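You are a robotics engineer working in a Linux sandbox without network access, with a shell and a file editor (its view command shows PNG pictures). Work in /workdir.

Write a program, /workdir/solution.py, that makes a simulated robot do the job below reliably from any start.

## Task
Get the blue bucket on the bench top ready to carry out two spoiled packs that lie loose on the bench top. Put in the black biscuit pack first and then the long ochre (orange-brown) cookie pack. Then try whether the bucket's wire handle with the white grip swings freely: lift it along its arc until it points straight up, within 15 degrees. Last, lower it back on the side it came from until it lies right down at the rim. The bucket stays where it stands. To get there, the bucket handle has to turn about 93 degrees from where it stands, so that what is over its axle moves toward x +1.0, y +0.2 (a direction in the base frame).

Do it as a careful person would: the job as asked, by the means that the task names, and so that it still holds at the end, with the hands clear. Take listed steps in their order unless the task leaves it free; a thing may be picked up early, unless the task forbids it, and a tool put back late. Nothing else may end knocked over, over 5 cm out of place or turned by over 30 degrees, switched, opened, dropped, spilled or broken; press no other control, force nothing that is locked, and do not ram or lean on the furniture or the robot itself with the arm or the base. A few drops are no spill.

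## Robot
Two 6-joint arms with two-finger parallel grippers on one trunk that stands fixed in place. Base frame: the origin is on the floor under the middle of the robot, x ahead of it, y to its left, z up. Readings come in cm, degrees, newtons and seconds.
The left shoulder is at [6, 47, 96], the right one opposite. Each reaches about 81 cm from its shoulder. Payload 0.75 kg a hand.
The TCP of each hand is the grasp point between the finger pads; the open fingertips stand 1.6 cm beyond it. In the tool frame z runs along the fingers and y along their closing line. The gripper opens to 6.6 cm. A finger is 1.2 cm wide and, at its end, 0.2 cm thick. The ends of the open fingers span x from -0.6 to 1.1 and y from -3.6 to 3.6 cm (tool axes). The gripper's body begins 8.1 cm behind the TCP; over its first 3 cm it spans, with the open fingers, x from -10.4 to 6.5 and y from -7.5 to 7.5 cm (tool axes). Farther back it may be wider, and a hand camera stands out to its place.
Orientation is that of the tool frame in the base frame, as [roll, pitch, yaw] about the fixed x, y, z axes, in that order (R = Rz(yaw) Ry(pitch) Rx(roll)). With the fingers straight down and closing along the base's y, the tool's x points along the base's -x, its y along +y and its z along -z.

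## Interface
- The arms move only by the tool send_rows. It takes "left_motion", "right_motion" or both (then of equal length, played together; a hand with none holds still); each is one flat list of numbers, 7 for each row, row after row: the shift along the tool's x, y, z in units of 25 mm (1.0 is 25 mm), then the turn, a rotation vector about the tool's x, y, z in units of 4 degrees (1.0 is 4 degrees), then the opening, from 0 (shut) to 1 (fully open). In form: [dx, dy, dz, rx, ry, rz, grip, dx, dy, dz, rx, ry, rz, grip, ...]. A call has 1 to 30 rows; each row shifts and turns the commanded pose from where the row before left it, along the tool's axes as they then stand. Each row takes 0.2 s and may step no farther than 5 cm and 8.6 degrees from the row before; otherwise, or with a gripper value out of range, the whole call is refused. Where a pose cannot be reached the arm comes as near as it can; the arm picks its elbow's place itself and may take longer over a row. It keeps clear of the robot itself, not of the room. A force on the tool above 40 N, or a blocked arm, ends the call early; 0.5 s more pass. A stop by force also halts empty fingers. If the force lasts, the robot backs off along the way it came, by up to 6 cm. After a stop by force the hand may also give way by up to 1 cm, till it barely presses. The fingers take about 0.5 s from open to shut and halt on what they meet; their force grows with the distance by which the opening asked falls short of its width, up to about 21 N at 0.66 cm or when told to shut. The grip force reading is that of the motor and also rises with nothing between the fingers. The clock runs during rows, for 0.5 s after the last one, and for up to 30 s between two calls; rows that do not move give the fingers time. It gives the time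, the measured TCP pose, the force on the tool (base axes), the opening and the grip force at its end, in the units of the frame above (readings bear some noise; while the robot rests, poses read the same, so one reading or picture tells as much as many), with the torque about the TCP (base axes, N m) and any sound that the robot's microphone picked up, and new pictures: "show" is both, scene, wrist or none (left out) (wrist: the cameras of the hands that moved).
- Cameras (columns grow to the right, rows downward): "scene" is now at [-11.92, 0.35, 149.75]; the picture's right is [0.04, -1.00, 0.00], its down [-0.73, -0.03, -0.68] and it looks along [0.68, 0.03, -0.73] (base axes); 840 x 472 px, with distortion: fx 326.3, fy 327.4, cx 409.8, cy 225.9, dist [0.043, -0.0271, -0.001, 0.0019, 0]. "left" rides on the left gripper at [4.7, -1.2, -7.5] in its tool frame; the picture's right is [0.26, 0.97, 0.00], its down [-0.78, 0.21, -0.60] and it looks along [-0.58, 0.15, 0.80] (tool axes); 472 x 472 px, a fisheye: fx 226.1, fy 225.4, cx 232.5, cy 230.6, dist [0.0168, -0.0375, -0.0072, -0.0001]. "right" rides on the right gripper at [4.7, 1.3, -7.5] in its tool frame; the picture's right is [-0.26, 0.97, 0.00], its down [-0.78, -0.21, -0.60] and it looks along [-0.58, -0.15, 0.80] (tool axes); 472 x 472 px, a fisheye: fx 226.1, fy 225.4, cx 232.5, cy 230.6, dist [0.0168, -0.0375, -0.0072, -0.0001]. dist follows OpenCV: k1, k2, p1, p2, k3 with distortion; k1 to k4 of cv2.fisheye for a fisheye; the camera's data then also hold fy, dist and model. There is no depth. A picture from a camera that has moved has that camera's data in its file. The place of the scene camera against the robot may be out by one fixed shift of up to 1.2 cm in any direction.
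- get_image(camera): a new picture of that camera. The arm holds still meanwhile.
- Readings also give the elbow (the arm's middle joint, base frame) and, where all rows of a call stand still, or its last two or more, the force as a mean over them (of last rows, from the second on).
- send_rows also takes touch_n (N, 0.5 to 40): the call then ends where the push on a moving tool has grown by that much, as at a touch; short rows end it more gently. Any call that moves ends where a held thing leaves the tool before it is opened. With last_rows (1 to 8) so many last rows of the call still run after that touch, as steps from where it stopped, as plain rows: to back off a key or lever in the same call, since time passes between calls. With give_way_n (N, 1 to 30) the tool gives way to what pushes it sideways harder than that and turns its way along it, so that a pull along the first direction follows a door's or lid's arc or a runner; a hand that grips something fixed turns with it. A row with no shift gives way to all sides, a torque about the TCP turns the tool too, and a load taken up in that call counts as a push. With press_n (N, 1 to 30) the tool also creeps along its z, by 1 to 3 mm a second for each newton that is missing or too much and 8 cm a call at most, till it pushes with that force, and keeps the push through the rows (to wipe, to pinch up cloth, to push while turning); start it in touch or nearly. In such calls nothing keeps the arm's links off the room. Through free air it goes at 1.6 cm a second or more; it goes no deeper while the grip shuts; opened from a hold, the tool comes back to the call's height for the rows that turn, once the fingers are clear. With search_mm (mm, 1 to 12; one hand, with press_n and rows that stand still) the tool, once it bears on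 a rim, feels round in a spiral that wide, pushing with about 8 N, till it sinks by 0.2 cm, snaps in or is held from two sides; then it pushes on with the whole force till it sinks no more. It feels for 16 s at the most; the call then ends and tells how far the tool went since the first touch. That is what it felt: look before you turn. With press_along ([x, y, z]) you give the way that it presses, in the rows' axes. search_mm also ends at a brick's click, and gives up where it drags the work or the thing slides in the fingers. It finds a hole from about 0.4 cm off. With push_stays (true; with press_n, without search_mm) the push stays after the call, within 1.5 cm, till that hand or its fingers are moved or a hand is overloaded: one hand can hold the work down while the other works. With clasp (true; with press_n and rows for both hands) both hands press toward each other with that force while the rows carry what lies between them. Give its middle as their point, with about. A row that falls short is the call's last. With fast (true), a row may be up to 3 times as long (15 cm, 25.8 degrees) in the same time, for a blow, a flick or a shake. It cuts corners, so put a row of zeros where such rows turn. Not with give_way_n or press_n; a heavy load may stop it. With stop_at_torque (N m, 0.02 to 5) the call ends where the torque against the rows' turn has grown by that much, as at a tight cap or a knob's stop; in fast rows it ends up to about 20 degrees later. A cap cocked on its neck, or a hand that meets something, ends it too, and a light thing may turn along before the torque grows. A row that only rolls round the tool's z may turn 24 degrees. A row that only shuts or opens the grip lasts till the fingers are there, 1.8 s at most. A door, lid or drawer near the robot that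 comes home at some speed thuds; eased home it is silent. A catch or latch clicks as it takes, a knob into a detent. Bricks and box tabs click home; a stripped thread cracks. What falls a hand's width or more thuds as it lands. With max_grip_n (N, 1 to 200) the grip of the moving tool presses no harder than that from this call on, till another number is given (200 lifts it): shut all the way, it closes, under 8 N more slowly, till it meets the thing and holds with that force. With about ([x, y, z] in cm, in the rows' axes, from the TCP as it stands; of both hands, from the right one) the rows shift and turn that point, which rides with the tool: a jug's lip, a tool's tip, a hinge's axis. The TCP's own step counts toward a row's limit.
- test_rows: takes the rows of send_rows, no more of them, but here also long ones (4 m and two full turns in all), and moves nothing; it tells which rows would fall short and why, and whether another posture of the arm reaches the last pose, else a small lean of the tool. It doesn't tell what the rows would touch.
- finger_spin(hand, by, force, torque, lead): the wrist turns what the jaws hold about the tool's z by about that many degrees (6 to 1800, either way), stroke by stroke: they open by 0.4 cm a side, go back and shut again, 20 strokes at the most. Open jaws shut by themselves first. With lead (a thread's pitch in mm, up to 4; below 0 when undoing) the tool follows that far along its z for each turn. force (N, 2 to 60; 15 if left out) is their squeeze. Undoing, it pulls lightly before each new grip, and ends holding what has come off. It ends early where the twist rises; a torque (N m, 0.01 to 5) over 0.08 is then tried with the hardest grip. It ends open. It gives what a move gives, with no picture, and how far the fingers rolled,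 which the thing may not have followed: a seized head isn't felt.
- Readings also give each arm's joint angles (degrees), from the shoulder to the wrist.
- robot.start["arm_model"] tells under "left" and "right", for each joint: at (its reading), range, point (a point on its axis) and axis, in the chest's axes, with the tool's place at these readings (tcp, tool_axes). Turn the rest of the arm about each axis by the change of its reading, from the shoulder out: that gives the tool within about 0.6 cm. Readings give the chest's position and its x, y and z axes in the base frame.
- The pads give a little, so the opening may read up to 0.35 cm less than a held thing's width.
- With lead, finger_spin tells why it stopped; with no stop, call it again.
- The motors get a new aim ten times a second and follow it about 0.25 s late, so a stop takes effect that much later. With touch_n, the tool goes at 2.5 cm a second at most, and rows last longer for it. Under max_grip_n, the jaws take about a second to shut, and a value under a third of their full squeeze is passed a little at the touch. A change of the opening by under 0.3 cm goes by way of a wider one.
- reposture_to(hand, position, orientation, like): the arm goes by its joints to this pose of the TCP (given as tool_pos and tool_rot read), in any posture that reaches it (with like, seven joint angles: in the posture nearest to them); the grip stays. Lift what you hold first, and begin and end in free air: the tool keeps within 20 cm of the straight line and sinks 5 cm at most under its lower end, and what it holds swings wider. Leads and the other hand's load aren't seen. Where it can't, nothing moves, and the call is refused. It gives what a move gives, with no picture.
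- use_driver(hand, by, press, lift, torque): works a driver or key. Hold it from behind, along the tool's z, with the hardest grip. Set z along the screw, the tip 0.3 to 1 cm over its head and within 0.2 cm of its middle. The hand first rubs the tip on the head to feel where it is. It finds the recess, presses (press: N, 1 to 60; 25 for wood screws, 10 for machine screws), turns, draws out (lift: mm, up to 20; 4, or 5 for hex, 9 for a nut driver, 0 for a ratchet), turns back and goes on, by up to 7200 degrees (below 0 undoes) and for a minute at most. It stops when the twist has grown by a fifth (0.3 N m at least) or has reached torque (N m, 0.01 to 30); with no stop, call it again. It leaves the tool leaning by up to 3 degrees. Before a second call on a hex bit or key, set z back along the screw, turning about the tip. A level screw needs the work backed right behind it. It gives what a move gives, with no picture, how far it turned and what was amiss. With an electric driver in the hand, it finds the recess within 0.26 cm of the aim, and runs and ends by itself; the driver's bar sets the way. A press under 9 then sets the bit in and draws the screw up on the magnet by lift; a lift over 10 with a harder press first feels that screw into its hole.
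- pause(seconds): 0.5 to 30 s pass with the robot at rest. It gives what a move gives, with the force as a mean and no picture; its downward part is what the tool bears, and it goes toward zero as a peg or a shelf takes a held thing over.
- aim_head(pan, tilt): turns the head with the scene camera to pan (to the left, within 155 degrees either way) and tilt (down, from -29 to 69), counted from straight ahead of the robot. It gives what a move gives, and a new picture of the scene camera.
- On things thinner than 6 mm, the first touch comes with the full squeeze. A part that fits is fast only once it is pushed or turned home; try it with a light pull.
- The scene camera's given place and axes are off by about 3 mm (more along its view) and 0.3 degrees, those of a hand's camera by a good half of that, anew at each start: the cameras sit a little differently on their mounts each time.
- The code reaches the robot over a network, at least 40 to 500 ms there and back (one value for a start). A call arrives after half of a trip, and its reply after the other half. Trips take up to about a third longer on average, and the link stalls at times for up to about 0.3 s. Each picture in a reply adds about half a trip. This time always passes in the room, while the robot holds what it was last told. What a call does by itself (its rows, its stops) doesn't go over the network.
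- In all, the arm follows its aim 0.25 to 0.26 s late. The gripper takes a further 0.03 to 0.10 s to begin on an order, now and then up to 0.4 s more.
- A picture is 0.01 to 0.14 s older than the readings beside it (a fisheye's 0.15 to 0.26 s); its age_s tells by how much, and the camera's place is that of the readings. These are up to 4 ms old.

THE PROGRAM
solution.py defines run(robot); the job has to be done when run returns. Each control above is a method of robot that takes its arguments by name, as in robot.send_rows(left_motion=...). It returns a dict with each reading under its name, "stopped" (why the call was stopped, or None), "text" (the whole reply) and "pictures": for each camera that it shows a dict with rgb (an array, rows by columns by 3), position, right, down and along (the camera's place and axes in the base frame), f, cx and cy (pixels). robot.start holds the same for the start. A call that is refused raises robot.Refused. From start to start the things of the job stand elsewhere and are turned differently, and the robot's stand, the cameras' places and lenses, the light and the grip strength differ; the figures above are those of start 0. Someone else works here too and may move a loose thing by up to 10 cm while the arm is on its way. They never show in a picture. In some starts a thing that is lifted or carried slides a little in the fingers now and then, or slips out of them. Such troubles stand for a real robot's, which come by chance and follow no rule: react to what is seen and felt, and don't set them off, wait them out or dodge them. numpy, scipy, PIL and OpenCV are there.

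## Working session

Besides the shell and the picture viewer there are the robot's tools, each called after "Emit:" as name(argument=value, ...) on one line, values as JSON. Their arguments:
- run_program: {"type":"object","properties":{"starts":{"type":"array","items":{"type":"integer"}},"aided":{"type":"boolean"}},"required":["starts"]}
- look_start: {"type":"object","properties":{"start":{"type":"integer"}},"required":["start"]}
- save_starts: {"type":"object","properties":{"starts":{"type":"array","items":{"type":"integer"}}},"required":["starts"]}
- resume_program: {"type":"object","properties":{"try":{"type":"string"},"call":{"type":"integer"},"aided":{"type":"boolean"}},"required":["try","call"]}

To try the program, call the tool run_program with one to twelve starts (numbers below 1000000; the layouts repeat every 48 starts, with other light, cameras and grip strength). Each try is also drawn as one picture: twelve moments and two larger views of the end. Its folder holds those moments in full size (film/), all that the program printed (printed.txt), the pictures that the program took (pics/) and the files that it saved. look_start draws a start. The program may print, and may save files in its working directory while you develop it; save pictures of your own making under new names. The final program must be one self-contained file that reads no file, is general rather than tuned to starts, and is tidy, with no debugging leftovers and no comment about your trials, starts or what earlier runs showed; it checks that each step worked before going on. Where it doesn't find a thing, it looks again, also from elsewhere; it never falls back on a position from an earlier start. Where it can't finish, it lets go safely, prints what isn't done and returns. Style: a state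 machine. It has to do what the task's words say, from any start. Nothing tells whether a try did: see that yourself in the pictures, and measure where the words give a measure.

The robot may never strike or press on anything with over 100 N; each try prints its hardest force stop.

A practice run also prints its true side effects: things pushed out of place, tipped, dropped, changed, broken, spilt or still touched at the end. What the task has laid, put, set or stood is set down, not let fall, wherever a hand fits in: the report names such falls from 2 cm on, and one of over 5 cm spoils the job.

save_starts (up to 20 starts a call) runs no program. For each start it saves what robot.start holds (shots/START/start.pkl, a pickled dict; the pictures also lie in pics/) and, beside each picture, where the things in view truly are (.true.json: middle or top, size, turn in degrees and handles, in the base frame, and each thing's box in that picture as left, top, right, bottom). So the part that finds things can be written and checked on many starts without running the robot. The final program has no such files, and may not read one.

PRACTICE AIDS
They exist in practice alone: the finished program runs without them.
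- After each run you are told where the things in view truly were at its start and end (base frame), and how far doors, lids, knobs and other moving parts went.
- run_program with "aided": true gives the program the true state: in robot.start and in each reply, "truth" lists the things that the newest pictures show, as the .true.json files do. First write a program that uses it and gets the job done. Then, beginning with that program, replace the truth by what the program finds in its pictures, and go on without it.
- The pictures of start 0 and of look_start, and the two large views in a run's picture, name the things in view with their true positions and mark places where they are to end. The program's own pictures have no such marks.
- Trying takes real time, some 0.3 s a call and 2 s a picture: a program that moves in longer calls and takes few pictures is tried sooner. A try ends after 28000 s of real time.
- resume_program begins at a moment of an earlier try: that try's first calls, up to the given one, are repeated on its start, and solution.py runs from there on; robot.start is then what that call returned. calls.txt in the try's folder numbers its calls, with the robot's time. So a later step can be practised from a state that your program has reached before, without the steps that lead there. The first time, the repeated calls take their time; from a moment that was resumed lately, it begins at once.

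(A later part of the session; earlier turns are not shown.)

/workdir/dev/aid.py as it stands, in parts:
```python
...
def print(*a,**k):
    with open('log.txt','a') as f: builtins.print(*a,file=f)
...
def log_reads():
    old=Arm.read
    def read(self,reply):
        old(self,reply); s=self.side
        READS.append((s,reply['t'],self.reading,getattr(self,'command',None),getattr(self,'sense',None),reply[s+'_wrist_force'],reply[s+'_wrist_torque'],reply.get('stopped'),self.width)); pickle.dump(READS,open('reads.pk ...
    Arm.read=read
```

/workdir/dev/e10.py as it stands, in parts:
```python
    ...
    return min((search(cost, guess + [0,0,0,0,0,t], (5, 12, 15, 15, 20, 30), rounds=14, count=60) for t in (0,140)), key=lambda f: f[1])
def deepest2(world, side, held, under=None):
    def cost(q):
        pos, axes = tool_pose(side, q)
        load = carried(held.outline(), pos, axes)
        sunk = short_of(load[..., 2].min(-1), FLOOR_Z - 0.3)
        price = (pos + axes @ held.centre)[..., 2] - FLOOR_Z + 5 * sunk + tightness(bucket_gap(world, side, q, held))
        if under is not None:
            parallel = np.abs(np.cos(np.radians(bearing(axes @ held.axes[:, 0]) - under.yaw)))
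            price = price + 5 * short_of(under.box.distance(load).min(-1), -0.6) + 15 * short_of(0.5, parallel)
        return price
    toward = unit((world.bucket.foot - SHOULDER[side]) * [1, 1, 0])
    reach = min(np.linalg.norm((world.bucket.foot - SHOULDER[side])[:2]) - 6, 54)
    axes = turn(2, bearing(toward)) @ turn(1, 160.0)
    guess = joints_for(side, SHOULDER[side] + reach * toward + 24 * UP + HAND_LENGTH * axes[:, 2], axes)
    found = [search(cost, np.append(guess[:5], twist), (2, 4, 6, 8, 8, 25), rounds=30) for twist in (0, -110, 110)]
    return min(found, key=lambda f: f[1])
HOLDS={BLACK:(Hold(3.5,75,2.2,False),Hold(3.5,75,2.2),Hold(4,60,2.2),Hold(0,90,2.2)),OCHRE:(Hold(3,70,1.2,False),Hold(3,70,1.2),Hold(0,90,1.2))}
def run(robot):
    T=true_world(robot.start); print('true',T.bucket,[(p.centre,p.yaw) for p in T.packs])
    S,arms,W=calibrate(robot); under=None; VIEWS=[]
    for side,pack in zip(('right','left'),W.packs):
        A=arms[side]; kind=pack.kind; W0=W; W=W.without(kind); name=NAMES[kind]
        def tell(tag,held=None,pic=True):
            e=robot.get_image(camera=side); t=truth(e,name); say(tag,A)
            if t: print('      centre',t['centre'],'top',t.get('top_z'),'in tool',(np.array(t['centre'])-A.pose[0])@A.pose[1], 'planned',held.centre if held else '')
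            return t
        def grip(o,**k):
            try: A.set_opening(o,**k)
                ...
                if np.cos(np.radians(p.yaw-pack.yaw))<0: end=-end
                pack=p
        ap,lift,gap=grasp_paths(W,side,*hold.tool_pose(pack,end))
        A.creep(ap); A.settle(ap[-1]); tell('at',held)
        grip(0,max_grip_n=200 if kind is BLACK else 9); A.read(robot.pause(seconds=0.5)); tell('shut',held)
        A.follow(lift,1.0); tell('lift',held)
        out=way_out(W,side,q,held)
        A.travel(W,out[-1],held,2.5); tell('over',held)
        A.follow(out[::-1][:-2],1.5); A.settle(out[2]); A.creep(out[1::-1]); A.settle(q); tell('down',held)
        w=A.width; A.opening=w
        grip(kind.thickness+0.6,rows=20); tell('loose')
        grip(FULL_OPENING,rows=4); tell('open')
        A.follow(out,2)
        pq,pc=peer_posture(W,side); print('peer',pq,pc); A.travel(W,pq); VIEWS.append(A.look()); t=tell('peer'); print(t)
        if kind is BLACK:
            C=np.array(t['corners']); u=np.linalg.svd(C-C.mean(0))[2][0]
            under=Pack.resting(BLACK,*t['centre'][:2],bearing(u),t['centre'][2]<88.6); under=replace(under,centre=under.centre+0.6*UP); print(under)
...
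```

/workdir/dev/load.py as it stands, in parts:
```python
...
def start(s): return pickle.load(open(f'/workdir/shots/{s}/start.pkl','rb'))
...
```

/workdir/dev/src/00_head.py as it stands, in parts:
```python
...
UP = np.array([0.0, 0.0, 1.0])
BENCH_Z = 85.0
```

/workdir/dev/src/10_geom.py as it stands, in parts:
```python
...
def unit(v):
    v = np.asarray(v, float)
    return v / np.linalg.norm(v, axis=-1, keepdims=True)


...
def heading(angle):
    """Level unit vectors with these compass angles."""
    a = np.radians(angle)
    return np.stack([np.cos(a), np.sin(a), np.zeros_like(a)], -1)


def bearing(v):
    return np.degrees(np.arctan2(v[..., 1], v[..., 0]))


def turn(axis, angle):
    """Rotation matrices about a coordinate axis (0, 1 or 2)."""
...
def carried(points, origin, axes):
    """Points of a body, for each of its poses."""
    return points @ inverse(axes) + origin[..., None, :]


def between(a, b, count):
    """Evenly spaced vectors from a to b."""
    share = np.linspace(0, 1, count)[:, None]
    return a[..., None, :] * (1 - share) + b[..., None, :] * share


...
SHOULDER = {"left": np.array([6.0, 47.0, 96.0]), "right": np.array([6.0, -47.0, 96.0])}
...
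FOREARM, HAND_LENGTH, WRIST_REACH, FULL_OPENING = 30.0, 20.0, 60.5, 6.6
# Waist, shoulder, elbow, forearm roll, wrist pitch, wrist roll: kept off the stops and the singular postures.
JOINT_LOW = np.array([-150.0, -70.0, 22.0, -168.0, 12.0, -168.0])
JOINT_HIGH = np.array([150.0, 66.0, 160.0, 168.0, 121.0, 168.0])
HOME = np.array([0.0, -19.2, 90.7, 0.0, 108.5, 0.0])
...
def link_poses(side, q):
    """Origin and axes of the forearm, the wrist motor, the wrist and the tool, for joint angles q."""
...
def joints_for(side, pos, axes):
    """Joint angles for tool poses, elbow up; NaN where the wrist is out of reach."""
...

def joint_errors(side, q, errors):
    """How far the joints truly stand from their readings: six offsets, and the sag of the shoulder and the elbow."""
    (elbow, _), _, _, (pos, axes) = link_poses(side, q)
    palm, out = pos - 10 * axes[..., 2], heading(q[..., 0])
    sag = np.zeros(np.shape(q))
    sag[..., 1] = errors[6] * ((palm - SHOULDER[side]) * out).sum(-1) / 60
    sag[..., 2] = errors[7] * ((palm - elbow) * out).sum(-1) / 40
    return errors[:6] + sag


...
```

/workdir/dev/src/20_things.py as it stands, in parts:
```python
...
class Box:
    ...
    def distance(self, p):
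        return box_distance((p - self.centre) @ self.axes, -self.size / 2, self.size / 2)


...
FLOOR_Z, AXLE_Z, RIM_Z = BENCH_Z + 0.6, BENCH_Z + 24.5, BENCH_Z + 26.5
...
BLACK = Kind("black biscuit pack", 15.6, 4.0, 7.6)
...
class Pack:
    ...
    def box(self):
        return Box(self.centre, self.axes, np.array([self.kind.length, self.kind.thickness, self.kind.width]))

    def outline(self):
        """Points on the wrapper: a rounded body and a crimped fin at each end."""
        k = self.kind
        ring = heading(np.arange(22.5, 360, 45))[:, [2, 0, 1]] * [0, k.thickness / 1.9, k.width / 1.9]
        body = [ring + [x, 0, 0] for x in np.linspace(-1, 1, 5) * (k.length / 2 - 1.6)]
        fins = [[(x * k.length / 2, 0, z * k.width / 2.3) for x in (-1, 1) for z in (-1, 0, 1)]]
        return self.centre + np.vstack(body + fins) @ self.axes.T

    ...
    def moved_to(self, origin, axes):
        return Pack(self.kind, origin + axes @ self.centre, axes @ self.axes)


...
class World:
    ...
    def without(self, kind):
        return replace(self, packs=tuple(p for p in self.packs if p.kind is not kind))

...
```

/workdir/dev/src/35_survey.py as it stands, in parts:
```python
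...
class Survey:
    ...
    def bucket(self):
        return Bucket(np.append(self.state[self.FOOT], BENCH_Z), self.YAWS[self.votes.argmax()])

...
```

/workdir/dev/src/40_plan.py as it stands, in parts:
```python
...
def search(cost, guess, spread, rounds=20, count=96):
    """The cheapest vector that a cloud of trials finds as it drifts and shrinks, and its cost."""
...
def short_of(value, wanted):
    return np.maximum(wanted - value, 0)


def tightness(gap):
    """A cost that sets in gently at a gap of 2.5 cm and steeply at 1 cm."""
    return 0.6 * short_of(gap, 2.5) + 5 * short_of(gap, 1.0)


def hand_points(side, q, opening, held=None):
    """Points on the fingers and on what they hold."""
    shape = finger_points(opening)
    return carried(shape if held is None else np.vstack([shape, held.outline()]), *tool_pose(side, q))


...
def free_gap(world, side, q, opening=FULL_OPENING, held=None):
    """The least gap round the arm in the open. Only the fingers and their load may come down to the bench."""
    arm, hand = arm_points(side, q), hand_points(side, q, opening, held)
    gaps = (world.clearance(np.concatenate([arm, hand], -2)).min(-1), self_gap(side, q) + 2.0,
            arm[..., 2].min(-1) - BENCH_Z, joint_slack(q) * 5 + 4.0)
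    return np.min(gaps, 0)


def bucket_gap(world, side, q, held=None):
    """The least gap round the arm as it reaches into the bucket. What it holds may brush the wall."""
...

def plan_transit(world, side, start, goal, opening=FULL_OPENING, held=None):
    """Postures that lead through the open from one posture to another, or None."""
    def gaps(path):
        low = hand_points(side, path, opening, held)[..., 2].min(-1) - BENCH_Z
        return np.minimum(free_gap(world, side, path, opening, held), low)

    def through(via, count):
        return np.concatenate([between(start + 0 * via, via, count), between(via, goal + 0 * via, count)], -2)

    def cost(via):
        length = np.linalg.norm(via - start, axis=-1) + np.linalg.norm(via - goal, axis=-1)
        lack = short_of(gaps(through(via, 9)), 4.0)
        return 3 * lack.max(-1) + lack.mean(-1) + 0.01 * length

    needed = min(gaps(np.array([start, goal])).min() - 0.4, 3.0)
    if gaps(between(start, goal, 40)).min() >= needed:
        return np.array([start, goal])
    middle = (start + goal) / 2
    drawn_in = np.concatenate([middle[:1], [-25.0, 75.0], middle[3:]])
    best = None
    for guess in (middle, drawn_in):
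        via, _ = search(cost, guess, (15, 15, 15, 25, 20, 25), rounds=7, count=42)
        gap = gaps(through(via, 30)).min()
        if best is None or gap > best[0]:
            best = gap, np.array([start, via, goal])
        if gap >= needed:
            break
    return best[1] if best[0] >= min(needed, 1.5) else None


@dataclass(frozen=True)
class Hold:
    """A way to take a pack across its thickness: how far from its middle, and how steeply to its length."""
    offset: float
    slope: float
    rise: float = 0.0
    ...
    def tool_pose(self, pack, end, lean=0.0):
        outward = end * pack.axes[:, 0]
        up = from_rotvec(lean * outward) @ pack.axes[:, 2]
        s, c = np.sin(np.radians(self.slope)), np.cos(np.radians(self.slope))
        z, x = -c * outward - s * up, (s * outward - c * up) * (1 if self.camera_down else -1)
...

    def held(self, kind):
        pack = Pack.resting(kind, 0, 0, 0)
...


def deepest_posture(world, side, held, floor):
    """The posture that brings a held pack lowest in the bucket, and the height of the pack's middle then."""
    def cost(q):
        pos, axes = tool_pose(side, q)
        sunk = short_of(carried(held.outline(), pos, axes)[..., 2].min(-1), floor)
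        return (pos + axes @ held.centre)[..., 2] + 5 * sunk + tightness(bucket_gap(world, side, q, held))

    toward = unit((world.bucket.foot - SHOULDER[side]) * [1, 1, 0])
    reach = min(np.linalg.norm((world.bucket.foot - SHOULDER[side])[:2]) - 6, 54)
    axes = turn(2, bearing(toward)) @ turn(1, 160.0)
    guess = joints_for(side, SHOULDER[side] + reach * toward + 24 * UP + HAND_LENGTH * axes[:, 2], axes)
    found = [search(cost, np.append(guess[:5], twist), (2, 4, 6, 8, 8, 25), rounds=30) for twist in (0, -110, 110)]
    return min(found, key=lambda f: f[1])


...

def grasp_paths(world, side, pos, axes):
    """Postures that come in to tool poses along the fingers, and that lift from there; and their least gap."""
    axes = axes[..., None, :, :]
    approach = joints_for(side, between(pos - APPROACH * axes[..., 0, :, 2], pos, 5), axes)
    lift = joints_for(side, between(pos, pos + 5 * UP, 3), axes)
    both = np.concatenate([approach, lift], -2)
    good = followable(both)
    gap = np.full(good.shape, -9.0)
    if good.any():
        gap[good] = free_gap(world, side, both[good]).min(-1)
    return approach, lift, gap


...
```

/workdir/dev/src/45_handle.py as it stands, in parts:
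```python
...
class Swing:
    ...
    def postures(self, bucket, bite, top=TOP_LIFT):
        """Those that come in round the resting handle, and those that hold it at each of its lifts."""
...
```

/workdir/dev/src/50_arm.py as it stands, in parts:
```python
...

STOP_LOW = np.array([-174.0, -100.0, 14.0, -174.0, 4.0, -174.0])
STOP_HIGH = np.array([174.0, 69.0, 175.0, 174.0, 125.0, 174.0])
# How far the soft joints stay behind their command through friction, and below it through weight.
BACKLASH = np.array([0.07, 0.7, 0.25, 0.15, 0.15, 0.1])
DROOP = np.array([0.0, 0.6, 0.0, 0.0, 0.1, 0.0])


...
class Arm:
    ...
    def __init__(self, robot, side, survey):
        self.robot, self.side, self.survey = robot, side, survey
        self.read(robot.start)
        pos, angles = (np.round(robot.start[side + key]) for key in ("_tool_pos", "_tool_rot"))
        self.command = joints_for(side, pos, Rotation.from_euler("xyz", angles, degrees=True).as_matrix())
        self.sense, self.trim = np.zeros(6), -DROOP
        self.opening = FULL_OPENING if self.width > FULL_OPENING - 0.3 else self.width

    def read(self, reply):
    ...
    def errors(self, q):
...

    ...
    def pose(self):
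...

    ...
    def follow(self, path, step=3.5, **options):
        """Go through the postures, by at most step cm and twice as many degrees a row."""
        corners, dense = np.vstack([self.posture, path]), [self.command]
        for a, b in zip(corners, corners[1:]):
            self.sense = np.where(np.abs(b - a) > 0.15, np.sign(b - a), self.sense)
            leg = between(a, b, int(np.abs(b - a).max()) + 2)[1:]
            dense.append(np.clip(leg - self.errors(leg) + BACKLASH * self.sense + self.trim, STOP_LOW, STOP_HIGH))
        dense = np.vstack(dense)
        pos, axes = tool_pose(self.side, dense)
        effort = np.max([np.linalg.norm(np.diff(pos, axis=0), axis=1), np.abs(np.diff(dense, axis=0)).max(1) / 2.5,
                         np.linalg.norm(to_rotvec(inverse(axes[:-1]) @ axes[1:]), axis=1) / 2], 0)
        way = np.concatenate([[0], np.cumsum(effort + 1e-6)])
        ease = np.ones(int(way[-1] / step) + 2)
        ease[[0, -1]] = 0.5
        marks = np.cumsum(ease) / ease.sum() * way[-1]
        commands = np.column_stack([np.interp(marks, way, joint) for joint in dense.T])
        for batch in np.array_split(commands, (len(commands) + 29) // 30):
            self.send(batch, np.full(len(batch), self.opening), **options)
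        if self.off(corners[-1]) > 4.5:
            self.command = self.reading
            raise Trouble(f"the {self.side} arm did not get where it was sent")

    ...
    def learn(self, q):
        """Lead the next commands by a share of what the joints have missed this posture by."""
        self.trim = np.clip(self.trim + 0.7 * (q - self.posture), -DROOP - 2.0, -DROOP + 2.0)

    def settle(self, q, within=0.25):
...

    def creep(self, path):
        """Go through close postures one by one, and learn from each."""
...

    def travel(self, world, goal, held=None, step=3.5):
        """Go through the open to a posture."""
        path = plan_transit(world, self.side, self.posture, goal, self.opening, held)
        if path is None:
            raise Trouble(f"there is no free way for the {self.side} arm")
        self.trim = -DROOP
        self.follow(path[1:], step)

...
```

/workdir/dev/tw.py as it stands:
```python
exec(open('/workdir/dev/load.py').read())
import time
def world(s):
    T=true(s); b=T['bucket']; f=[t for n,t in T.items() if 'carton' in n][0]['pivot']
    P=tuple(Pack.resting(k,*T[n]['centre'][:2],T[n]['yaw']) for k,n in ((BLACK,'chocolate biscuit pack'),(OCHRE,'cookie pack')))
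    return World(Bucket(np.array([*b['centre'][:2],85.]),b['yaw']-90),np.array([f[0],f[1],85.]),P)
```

```bash
cd /workdir; cat > dev/t27.py <<'EOF'
exec(open('/workdir/dev/load.py').read())
rows=[]
for d in sys.argv[1:]:
    L=pickle.load(open(d+'/reads.pkl','rb'))[1:]
    for i in range(0,len(L)-8,9):
        G=L[i:i+9]; k=max(G,key=lambda a:np.linalg.norm(a[5])); q=k[2]
        (e,_),_,_,(p,R)=link_poses(k[0],q); palm=p-10*R[:,2]; out=heading(q[0])
        rows.append((q[1],q[2],(palm-SHOULDER[k[0]])@out/60,(palm-e)@out/40,np.linalg.norm(k[5]),sum(bool(a[7]) for a in G)))
        print(d[-7:],np.array(rows[-1]),sorted(round(np.linalg.norm(a[5])) for a in G)[-4:])
A=np.array(rows); A=A[A[:,1]>20]
def m(x,A):
    l=.3*np.sin(np.radians(A[:,1]-11.2)/2); return (x[0]+x[1]*A[:,2])*l/(l*l+x[2]**2)
f=least_squares(lambda x:m(x,A)-A[:,4],[2,2,.05],loss='soft_l1'); print(f.x,f.fun.round())
for sh in (0,15,30,45,60):
    o=[]
    for el in (22,26,30,35,40,45,50,60,70):
        q=np.array([0,sh,el,0,70,0.]); p,R=tool_pose('left',q); o.append(m(f.x,np.array([[sh,el,((p-10*R[:,2])[0]-6)/60]]))[0])
    print(sh,np.round(o))
EOF
python3 dev/t27.py runs/019_start6 runs/019_start29 runs/020_start6 runs/020_start26
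python3 - <<'EOF'
import pickle,numpy as np
exec(open('/workdir/dev/load.py').read())
L=pickle.load(open('/workdir/runs/020_start6/reads.pkl','rb'))[1:]
for i,(a,b) in enumerate(zip(L,L[1:])):
    if i<36 and i%9<5: print(i,a[2].round(1),(b[3]-a[2]).round(1),a[4].astype(int))
EOF
```

```text
_start6 [-18.59  88.52   0.46   0.78  17.48   0.  ] [15, 17, 17, 17]
_start6 [-4.59 48.99  0.56  0.75 26.93  0.  ] [26, 26, 27, 27]
_start6 [10.52 33.93  0.69  0.75 31.63  0.  ] [25, 26, 31, 32]
_start6 [15.14 28.56  0.72  0.75 32.7   0.  ] [25, 30, 31, 33]
_start6 [18.42 21.7   0.73  0.72 27.58  0.  ] [13, 25, 25, 28]
_start6 [19.91 17.31  0.73  0.69 13.67  0.  ] [10, 12, 13, 14]
start29 [-18.58  88.47   0.46   0.78  17.54   0.  ] [16, 17, 17, 18]
start29 [-3.57 48.75  0.57  0.75 27.21  0.  ] [25, 26, 27, 27]
start29 [11.85 33.15  0.7   0.75 33.89  0.  ] [15, 30, 33, 34]
start29 [15.51 27.58  0.72  0.74 32.77  0.  ] [27, 28, 29, 33]
start29 [20.93 22.43  0.76  0.74 26.22  0.  ] [21, 24, 25, 26]
start29 [22.92 17.61  0.77  0.72 17.92  0.  ] [13, 14, 17, 18]
_start6 [-20.05  90.31   0.45   0.79  18.2    0.  ] [17, 17, 18, 18]
_start6 [  0.58 119.62   0.56   0.69  16.29   0.  ] [15, 15, 16, 16]
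_start6 [20.91 90.22  0.78  0.76 21.9   0.  ] [19, 19, 19, 22]
_start6 [36.73 59.87  0.92  0.82 30.98  0.  ] [28, 28, 29, 31]
_start6 [45.46 45.28  0.95  0.79 34.58  0.  ] [28, 28, 34, 35]
_start6 [51.34 35.14  0.99  0.81 38.56  1.  ] [37, 38, 38, 39]
_start6 [51.9  29.86  1.    0.82 37.78  3.  ] [33, 36, 37, 38]
_start6 [55.01 23.7   1.02  0.83 34.24  0.  ] [33, 34, 34, 34]
_start6 [51.48 22.45  1.01  0.84 32.26  0.  ] [20, 21, 24, 32]
_start6 [23.61 27.43  0.81  0.78 36.48  0.  ] [21, 25, 30, 36]
start26 [-18.28  88.75   0.46   0.78  16.13   0.  ] [15, 15, 16, 16]
start26 [  0.45 119.58   0.56   0.69  16.06   0.  ] [14, 15, 15, 16]
start26 [20.94 90.32  0.78  0.76 19.35  0.  ] [17, 18, 19, 19]
start26 [37.1  59.65  0.92  0.81 30.06  0.  ] [20, 24, 28, 30]
start26 [46.82 44.49  0.96  0.79 32.43  0.  ] [21, 28, 30, 32]
start26 [48.03 35.05  0.98  0.81 38.59  0.  ] [27, 32, 32, 39]
start26 [54.27 28.85  1.01  0.82 36.29  0.  ] [25, 27, 32, 36]
start26 [55.95 24.47  1.02  0.82 35.66  0.  ] [23, 26, 30, 36]
start26 [60.99 20.18  1.02  0.81 27.63  0.  ] [14, 15, 16, 28]
start26 [41.02 17.5   0.93  0.79 38.45  9.  ] [28, 30, 35, 38]
[2.58 1.99 0.06] [-1.  1.  2.  1. -1. -1.  1.  0. -0.  2. -2. -2. -2. -2.  1.  0.  1. -1. -1. -3.  1. -2.  0. -1.  3.  0.  2. -1. -0.]
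0 [23. 28. 30. 31. 31. 30. 29. 26. 23.]
15 [26. 31. 34. 35. 34. 33. 31. 28. 24.]
30 [29. 34. 37. 37. 36. 35. 33. 29. 25.]
45 [30. 36. 38. 39. 38. 36. 34. 29. 25.]
60 [31. 37. 39. 39. 38. 36. 33. 29. 25.]
0 [  0.1 -20.1  90.3   0.   90.1   0.2] [-0.1 -1.2 -0.5 -0.  -0.3 -0.2] [ 0 -1 -1  0 -1  0]
1 [  1.8 -18.3  91.9   2.   92.1   2. ] [ 0.2  0.4  0.4  0.1 -0.1  0.1] [1 1 1 1 1 1]
2 [  0.3 -20.2  90.5   0.1  90.2   0.6] [-0.4 -1.1 -0.7 -0.3 -0.5 -0.7] [-1 -1 -1 -1 -1 -1]
3 [  0.2 -18.5  88.9  -0.3  91.5   0.5] [-0.3  0.6 -1.2  0.1  0.5 -0.6] [-1  1 -1 -1  1 -1]
4 [ -0.1 -20.   90.3   0.2  89.9  -0.3] [ 0.  -1.3 -0.1 -0.1 -0.2  0.2] [-1 -1  1  1 -1 -1]
9 [-14.8  -0.6 119.9   0.4  49.9   0.1] [-0.3  0.7  0.4 -0.3 -0.1 -0.2] [-1  1  1  1 -1 -1]
10 [-13.5   1.2 122.    2.6  50.9   2.1] [ 0.5  0.9  0.3 -0.5  1.1  0. ] [1 1 1 1 1 1]
11 [-14.9  -0.1 120.7   0.4  49.8  -0.1] [-0.2 -1.2 -1.  -0.5 -0.   0. ] [-1 -1 -1 -1 -1 -1]
12 [-15.    1.6 118.5   0.2  51.9  -0.3] [-0.1  0.5 -0.7 -0.3  0.2  0.2] [-1  1 -1 -1  1 -1]
13 [-14.9   0.6 119.6   0.1  50.    0.2] [-0.1 -1.9  0.6 -0.2 -0.2 -0.1] [-1 -1  1 -1 -1  1]
18 [-14.9  20.2  90.3  39.7  59.9  30. ] [-0.2 -0.1 -0.5  0.5  0.1  0.1] [-1  1 -1  1  1  1]
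19 [-13.1  21.7  92.5  41.9  61.5  31.7] [ 0.2  0.4 -0.2  0.3  0.5  0.4] [1 1 1 1 1 1]
20 [-15.1  21.1  90.4  39.9  60.2  30. ] [ 0.1 -2.4 -0.7 -0.  -0.5 -0.1] [-1 -1 -1 -1 -1 -1]
21 [-15.1  22.2  88.7  39.8  61.7  29.8] [ 0.1 -0.1 -0.9  0.1  0.4  0.1] [-1  1 -1 -1  1 -1]
22 [-15.2  20.9  90.2  39.9  60.   30.1] [ 0.1 -2.2  0.   0.2 -0.2 -0. ] [-1 -1  1  1 -1  1]
27 [-14.9  35.4  60.4 -59.5  69.9  29.9] [-0.  -0.3 -0.7 -0.7  0.1 -0. ] [ 1  1 -1 -1  1 -1]
28 [-13.   37.4  61.9 -57.6  71.9  32.1] [ 0.1 -0.3  0.4 -0.2  0.1 -0. ] [1 1 1 1 1 1]
29 [-15.   36.7  59.9 -59.4  70.2  29.8] [-0.1 -3.  -0.1 -0.7 -0.5  0.1] [-1 -1 -1 -1 -1 -1]
30 [-15.   37.3  58.8 -59.6  71.5  30.1] [-0.  -0.2 -1.  -0.6  0.5 -0. ] [-1  1 -1 -1  1  1]
31 [-15.1  36.7  59.9 -59.7  70.2  30.2] [ 0.  -3.   0.4 -0.4 -0.4 -0.1] [-1 -1  1 -1 -1  1]
```

```bash
cd /workdir; cat > dev/t28.py <<'EOF'
exec(open('/workdir/dev/load.py').read())
for d in sys.argv[1:]:
    L=pickle.load(open(d+'/reads.pkl','rb')); side=L[0][0]; p0,R0=tool_pose(side,L[0][2]); L=L[1:]
    D=[(a[2],b[3],a[2]-z[2]) for z,a,b in zip(L,L[1:],L[2:]) if not a[7] and a[2][2]>(40 if '020' in d else 30)]
    Q,C,M=map(np.array,zip(*D))
    if '019' in d:
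        R=turn(1,180.)@R0.T; p,A=tool_pose(side,C); C=joints_for(side,np.round(p0)+(p-p0)@R.T,R@A)
    (e,_),_,_,(p,R)=link_poses(side,Q); palm=p-10*R[...,2]; out=heading(Q[:,0])
    g=((palm-SHOULDER[side])*out).sum(-1)/60; E=C-Q; print(d,len(Q))
    for j in range(6):
        k=np.abs(M[:,j])>0.5; s=np.sign(M[k,j]); X=np.column_stack([s,1+0*s]+([s*g[k],g[k]] if j==1 else []))
        f=least_squares(lambda x:X@x-E[k,j],np.zeros(X.shape[1]),loss='soft_l1',f_scale=.2); print('  ',j,k.sum(),f.x,np.abs(f.fun).mean().round(2))
EOF
python3 dev/t28.py runs/019_start6 runs/019_start29 runs/020_start6 runs/020_start26
```

```text
runs/019_start6 26
   0 8 [ 0.13 -0.09] 0.2
   1 26 [ 0.04  0.94  1.51 -3.18] 0.21
   2 25 [0.35 0.08] 0.45
   3 11 [0.08 0.07] 0.25
   4 26 [ 0.31 -0.4 ] 0.31
   5 6 [ 0.2  -0.29] 0.18
runs/019_start29 26
   0 8 [ 0.18 -0.09] 0.11
   1 26 [ 0.69  0.56  0.33 -2.35] 0.16
   2 23 [0.48 0.03] 0.32
   3 6 [0.06 0.18] 0.17
   4 25 [ 0.38 -0.35] 0.21
   5 6 [0.26 0.13] 0.11
runs/020_start6 44
   0 11 [0.18 0.02] 0.12
   1 40 [ 0.49  0.85  0.9  -2.58] 0.17
   2 34 [ 0.48 -0.24] 0.25
   3 18 [ 0.11 -0.1 ] 0.26
   4 36 [ 0.31 -0.01] 0.21
   5 18 [ 0.   -0.07] 0.22
runs/020_start26 44
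   0 11 [ 0.12 -0.06] 0.1
   1 37 [ 0.28  0.74  1.15 -2.7 ] 0.2
   2 37 [0.38 0.  ] 0.39
   3 13 [ 0.18 -0.13] 0.26
   4 36 [ 0.31 -0.13] 0.23
   5 13 [ 0.12 -0.02] 0.18
```

```bash
cd /workdir
python3 - <<'EOF'
import re
p='dev/src/10_geom.py'; s=open(p).read()
s=s.replace("JOINT_LOW = np.array([-150.0, -70.0, 22.0,","JOINT_LOW = np.array([-150.0, -70.0, 24.5,")
s=s.replace('''def joint_errors(side, q, errors):
    """How far the joints truly stand from their readings: six offsets, and the sag of the shoulder and the elbow."""
    (elbow, _), _, _, (pos, axes) = link_poses(side, q)
    palm, out = pos - 10 * axes[..., 2], heading(q[..., 0])
    sag = np.zeros(np.shape(q))
    sag[..., 1] = errors[6] * ((palm - SHOULDER[side]) * out).sum(-1) / 60
    sag[..., 2] = errors[7] * ((palm - elbow) * out).sum(-1) / 40
    return errors[:6] + sag
''','''def loads(side, q):
    """How hard the hand's weight bears on the shoulder and on the elbow, with 1 for a level arm."""
    (elbow, _), _, _, (pos, axes) = link_poses(side, q)
    palm, out = pos - 10 * axes[..., 2], heading(q[..., 0])
    return ((palm - SHOULDER[side]) * out).sum(-1) / 60, ((palm - elbow) * out).sum(-1) / 40


def joint_errors(side, q, errors):
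    """How far the joints truly stand from their readings: six offsets, and the sag of the shoulder and the elbow."""
    sag = np.zeros(np.shape(q))
    sag[..., 1:3] = errors[6:] * np.stack(loads(side, q), -1)
    return errors[:6] + sag


def command_lead(side, q, sense):
    """How far a command has to lie beyond a posture to get the soft joints there, against friction and weight."""
    lead = np.zeros(np.shape(q)) + sense * [0.15, 0.4, 0.43, 0.11, 0.32, 0.15] + [0, 0.8, -0.05, 0, -0.15, 0]
    lead[..., 1] += (sense[1] - 2.65) * loads(side, q)[0]
    return lead


def friction_force(side, q):
    """The force (N) that friction alone makes the arm read while shoulder and elbow turn in opposite senses."""
    lever = FOREARM / 100 * np.sin(np.radians(q[..., 2] - 11.2) / 2)
    return (2.58 + 2.0 * loads(side, q)[0]) * lever / (lever ** 2 + 0.06 ** 2)


def overstrain(side, path):
    """By how much friction may bring the force reading too near the robot's limit along each series of postures."""
    steps = np.diff(path, axis=-2)
    opposed = steps[..., 2] * np.sign(steps[..., 1]) < 0.08 * np.abs(steps[..., 1])
    return np.nan_to_num(opposed * np.maximum(friction_force(side, path[..., 1:, :]) - 33.5, 0)).max(-1)
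''')
open(p,'w').write(s)

p='dev/src/50_arm.py'; s=open(p).read()
s=s.replace('''# How far the soft joints stay behind their command through friction, and below it through weight.
BACKLASH = np.array([0.07, 0.7, 0.25, 0.15, 0.15, 0.1])
DROOP = np.array([0.0, 0.6, 0.0, 0.0, 0.1, 0.0])
''','')
s=s.replace("self.sense, self.trim = np.zeros(6), -DROOP","self.sense, self.trim = np.zeros(6), np.zeros(6)")
s=s.replace("            dense.append(np.clip(leg - self.errors(leg) + BACKLASH * self.sense + self.trim, STOP_LOW, STOP_HIGH))",
"            leg = leg - self.errors(leg) + command_lead(self.side, leg, self.sense) + self.trim\n            dense.append(np.clip(leg, STOP_LOW, STOP_HIGH))")
s=s.replace("        self.trim = np.clip(self.trim + 0.7 * (q - self.posture), -DROOP - 2.0, -DROOP + 2.0)",
"""        trim = self.trim + 0.7 * (q - self.posture)
        shift = np.linalg.norm(tool_pose(self.side, q + trim)[0] - tool_pose(self.side, q)[0])
        self.trim = trim / max(1.0, shift / 1.5, np.abs(trim).max() / 5)""")
s=s.replace("        self.trim = -DROOP\n","        self.trim = np.zeros(6)\n")
s=s.replace("STOP_LOW = np.array([-174.0, -100.0, 14.0,","STOP_LOW = np.array([-174.0, -100.0, 22.0,")
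open(p,'w').write(s)

p='dev/src/40_plan.py'; s=open(p).read()
old=s[s.index("def plan_transit"):s.index("@dataclass(frozen=True)\nclass Hold")]
new='''def plan_transit(world, side, start, goal, opening=FULL_OPENING, held=None):
    """Postures that lead through the open from one posture to another, or None."""
    def gaps(path):
        low = hand_points(side, path, opening, held)[..., 2].min(-1) - BENCH_Z
        return np.minimum(free_gap(world, side, path, opening, held), low)

    def through(via, count):
        first, second = between(start + 0 * via, via, count), between(via, goal + 0 * via, count)
        return np.concatenate([first, second[..., 1:, :]], -2)

    def cost(via):
        length = np.linalg.norm(via - start, axis=-1) + np.linalg.norm(via - goal, axis=-1)
        path = through(via, 9)
        lack = short_of(gaps(path), 4.0)
        return 3 * lack.max(-1) + lack.mean(-1) + overstrain(side, path) + 0.01 * length

    needed = min(gaps(np.array([start, goal])).min() - 0.4, 3.0)
    direct = between(start, goal, 40)
    if gaps(direct).min() >= needed and overstrain(side, direct) == 0:
        return np.array([start, goal])
    middle = (start + goal) / 2
    best = None
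    for shoulder, elbow in (middle[1:3], (0.0, min(start[2], goal[2])), (-25.0, 75.0)):
        guess = np.concatenate([middle[:1], [shoulder, elbow], middle[3:]])
        via, _ = search(cost, guess, (15, 15, 15, 25, 20, 25), rounds=7, count=42)
        path = through(via, 30)
        merit = min(gaps(path).min(), needed) - 0.2 * overstrain(side, path)
        if best is None or merit > best[0]:
            best = merit, path
        if merit >= needed - 0.1:
            break
    return best[1][::29] if gaps(best[1]).min() >= min(needed, 1.5) else None


'''
s=s.replace(old,new)
old=s[s.index("def deepest_posture"):s.index("def grasp_paths")]
new='''def deepest_posture(world, side, held, under=None):
    """The posture that brings a held pack lowest in the bucket, across a pack that lies there; and its cost."""
    def cost(q):
        pos, axes = tool_pose(side, q)
        load = carried(held.outline(), pos, axes)
        price = ((pos + axes @ held.centre)[..., 2] - FLOOR_Z + 5 * short_of(load[..., 2].min(-1), FLOOR_Z - 0.3)
                 + tightness(bucket_gap(world, side, q, held)) + 0.3 * short_of(q[..., 2], JOINT_LOW[2] + 4))
        if under is not None:
            parallel = np.abs(np.cos(np.radians(bearing(axes @ held.axes[:, 0]) - under.yaw)))
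            price += 5 * short_of(under.box.distance(load).min(-1), -0.6) + 15 * short_of(0.55, parallel)
        return price

    toward = unit((world.bucket.foot - SHOULDER[side]) * [1, 1, 0])
    reach = min(np.linalg.norm((world.bucket.foot - SHOULDER[side])[:2]) - 6, 54)
    axes = turn(2, bearing(toward)) @ turn(1, 160.0)
    guess = joints_for(side, SHOULDER[side] + reach * toward + 24 * UP + HAND_LENGTH * axes[:, 2], axes)
    found = [search(cost, np.append(guess[:5], twist), (2, 4, 6, 8, 8, 25), rounds=30) for twist in (0, -110, 110)]
    return min(found, key=lambda f: f[1])


def way_out(world, side, q, held):
    """Postures that draw the hand and its load out of the bucket. A stretched arm keeps straightening as it rises."""
    def lowest(p):
        return hand_points(side, p, FULL_OPENING, held)[..., 2].min(-1)

    def cost(p):
        last = path[-1]
        bending = short_of(last[2] - 0.3, p[..., 2]) * (friction_force(side, last) > 32)
        return (3 * short_of(lowest(p), lowest(last) + 2.0) + tightness(bucket_gap(world, side, p, held)) + bending
                + 0.01 * (((p - last) * (2, 1, 1, 1, 1, 0.6)) ** 2).sum(-1))

    path = [q]
    while lowest(path[-1]) < RIM_Z + 4:
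        if len(path) > 30:
            return None
        path.append(search(cost, path[-1], (1, 3, 4, 3, 4, 4), rounds=10, count=60)[0])
    return np.array(path)


'''
s=s.replace(old,new)
open(p,'w').write(s)
s=open('dev/e10.py').read()
s=s[:s.index('def deepest2')]+s[s.index('HOLDS='):]
s=s.replace('deepest2','deepest_posture').replace("def run(robot):\n","def run(robot):\n    log_reads()\n").replace("A.settle(out[2]); A.creep(out[1::-1]); A.settle(q);","A.learn(out[2]); A.creep(out[1::-1]); print(out.round());")
open('dev/e10.py','w').write(s)
EOF
cat > dev/t29.py <<'EOF'
exec(open('/workdir/dev/tw.py').read())
for s in map(int,sys.argv[1:]):
    W=world(s).without(BLACK); held=Hold(3.5,75,2.2,False).held(BLACK); t=time.time(); q,c=deepest_posture(W,'right',held); out=way_out(W,'right',q,held)
    P=plan_transit(W,'right',HOME,out[-1],3,held)
    print(s,c,time.time()-t,held.moved_to(*tool_pose('right',q)).centre[2]-FLOOR_Z,overstrain('right',out),bucket_gap(W,'right',out,held).min(),'\n',out[:,1].round(),'\n',out[:,2].round(1),'\n',P.round(),overstrain('right',np.vstack([between(a,b,20) for a,b in zip(P,P[1:])])))
EOF
OMP_NUM_THREADS=1 python3 dev/t29.py 6 10 3; dev/build.sh dev/aid.py dev/e10.py
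```

```text
6 7.741487988937403 3.144685983657837 6.858585381301893 0.0 1.0284956539408157 
 [46. 46. 45. 43. 42. 41. 40. 39. 37. 36. 35. 34. 32. 31. 29. 27.] 
 [38.8 35.4 34.3 33.3 32.4 31.1 30.3 29.1 28.7 27.6 26.8 25.9 25.1 24.5 24.2 24.3] 
 [[  0. -19.  91.   0. 108.   0.]
 [ 34.  11.  33.   1.  76.  22.]
 [ 49.  27.  24.   1.  66.  19.]] 0.0
10 5.716698463422208 1.7168521881103516 4.8188329892046795 0.0 1.0035575429707855 
 [40. 35. 33. 31. 30. 28. 27. 25. 23. 22. 20. 19. 18. 16. 14.] 
 [53.6 50.8 49.2 47.9 46.8 45.2 44.1 43.  42.1 41.2 40.3 39.6 38.2 37.5 36.8] 
 [[  0. -19.  91.   0. 108.   0.]
 [ 50.  14.  37.  -0.  84. -37.]] 0.0
3 6.564358624259927 2.8962559700012207 5.666268986732888 0.0 1.003183937454935 
 [40. 40. 38. 37. 35. 34. 33. 32. 30. 29. 28. 27. 25. 24. 23.] 
 [51.6 47.8 47.  46.2 44.8 43.5 43.  41.6 41.  39.4 38.2 37.5 36.9 36.1 35.4] 
 [[  0. -19.  91.   0. 108.   0.]
 [ 33.  12.  33.   7.  75.  37.]
 [ 46.  23.  35.   1.  68.  54.]] 0.0
1280 solution.py
```

Emit:
run_program(starts=[6,29], aided=true)

```text
start 6: the program ran to its end; ended at 230 s after 102 calls; force stops 0; side effects: chocolate biscuit pack was let fall 4 cm into its place; picture: runs/021_start6/film.png
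truly, at the start (base frame, cm): chocolate biscuit pack middle [36.1, -33.8, 88.7], turned 168.0 degrees; bucket middle [48.5, 0.9, 98.2], turned 159.0 degrees; cookie pack middle [36.6, 43.0, 88.3], turned 169.0 degrees; bucket handle middle [53.3, 13.3, 108.8], turned to 93.0 degrees (shut 93.0, open -93.0); stock carton left flap middle [58.8, -37.0, 108.6], turned to 52.3 degrees (shut -90.0, open 60.0)
truly, at the end (base frame, cm): chocolate biscuit pack middle [51.1, 1.8, 87.6]; bucket middle [48.5, 0.9, 98.2], turned 159.0 degrees; cookie pack middle [46.5, -3.2, 91.8]; bucket handle middle [53.3, 13.3, 108.8], turned to 93.0 degrees (shut 93.0, open -93.0); stock carton left flap middle [58.8, -37.0, 108.6], turned to 52.3 degrees (shut -90.0, open 60.0); clear key middle [69.0, 49.5, 93.3], slid to -0.0 (shut 0.0, open 0.3); print key middle [69.0, 54.5, 93.3], slid to -0.0 (shut 0.0, open 0.3)
truly, parts that move: bucket handle turns from 93 (shut) to -93 (open) degrees: 93 at the start, 93 to 93 on the way, 93 at the end; stock carton left flap turns from -90 (shut) to 60 (open) degrees: 52.3 at the start, 52.3 to 52.3 on the way, 52.3 at the end; clear key slides from 0 (shut) to 3 (open) mm: -0 at the start, -0 to -0 on the way, -0 at the end; print key slides from 0 (shut) to 3 (open) mm: -0 at the start, -0 to -0 on the way, -0 at the end; stock carton back flap turns from -90 (shut) to 60 (open) degrees: 38.2 at the start, 38.2 to 38.2 on the way, 38.2 at the end; station power switch turns from -12 (shut) to 12 (open) degrees: 12 at the start, 12 to 12 on the way, 12 at the end; label roll lid turns from 0 (shut) to 93 (open) degrees: -0 at the start, -0 to -0 on the way, -0 at the end

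start 29: the program ran to its end; ended at 226 s after 101 calls; force stops 0; side effects: chocolate biscuit pack was let fall 2 cm into its place; picture: runs/021_start29/film.png
truly, at the start (base frame, cm): chocolate biscuit pack middle [39.5, -24.1, 88.7], turned -10.0 degrees; bucket middle [49.5, 1.7, 98.2], turned 112.0 degrees; cookie pack middle [36.6, 33.3, 88.3], turned 176.0 degrees; bucket handle middle [61.8, 6.7, 108.8], turned to 93.0 degrees (shut 93.0, open -93.0); stock carton left flap middle [53.8, -37.0, 108.6], turned to 52.3 degrees (shut -90.0, open 60.0); clear key middle [64.0, 49.5, 93.3], slid to -0.0 (shut 0.0, open 0.3); print key middle [64.0, 54.5, 93.3], slid to -0.0 (shut 0.0, open 0.3); checked cloth middle [58.5, 29.4, 86.9], its own corners [[55.6, 28.6, 85.1], [61.9, 22.8, 85.3], [52.6, 27.1, 85.2], [56.0, 42.9, 85.5]], 17% lying open
truly, at the end (base frame, cm): chocolate biscuit pack middle [49.2, 2.0, 89.1]; bucket middle [49.5, 1.7, 98.2], turned 112.0 degrees; cookie pack middle [50.2, -0.4, 95.7]; bucket handle middle [61.8, 6.7, 108.8], turned to 93.0 degrees (shut 93.0, open -93.0); stock carton left flap middle [53.8, -37.0, 108.6], turned to 52.3 degrees (shut -90.0, open 60.0); clear key middle [64.0, 49.5, 93.3], slid to -0.0 (shut 0.0, open 0.3); print key middle [64.0, 54.5, 93.3], slid to -0.0 (shut 0.0, open 0.3); checked cloth middle [58.5, 29.4, 86.9], its own corners [[55.6, 28.6, 85.1], [61.9, 22.8, 85.3], [52.6, 27.1, 85.2], [56.0, 42.9, 85.5]], 17% lying open; station power switch middle [69.6, 52.0, 93.2], turned to 12.0 degrees (shut -12.0, open 12.0)
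truly, parts that move: bucket handle turns from 93 (shut) to -93 (open) degrees: 93 at the start, 93 to 93 on the way, 93 at the end; stock carton left flap turns from -90 (shut) to 60 (open) degrees: 52.3 at the start, 52.3 to 52.3 on the way, 52.3 at the end; clear key slides from 0 (shut) to 3 (open) mm: -0 at the start, -0 to -0 on the way, -0 at the end; print key slides from 0 (shut) to 3 (open) mm: -0 at the start, -0 to -0 on the way, -0 at the end; station power switch turns from -12 (shut) to 12 (open) degrees: 12 at the start, 12 to 12 on the way, 12 at the end; stock carton back flap turns from -90 (shut) to 60 (open) degrees: 38.2 at the start, 38.2 to 38.2 on the way, 38.2 at the end; stock carton front flap turns from -90 (shut) to 60 (open) degrees: 55.4 at the start, 55.4 to 55.4 on the way, 55.4 at the end; spray bottle trigger turns from 0 (shut) to 20 (open) degrees: -0 at the start, -0 to -0 on the way, -0 at the end
```

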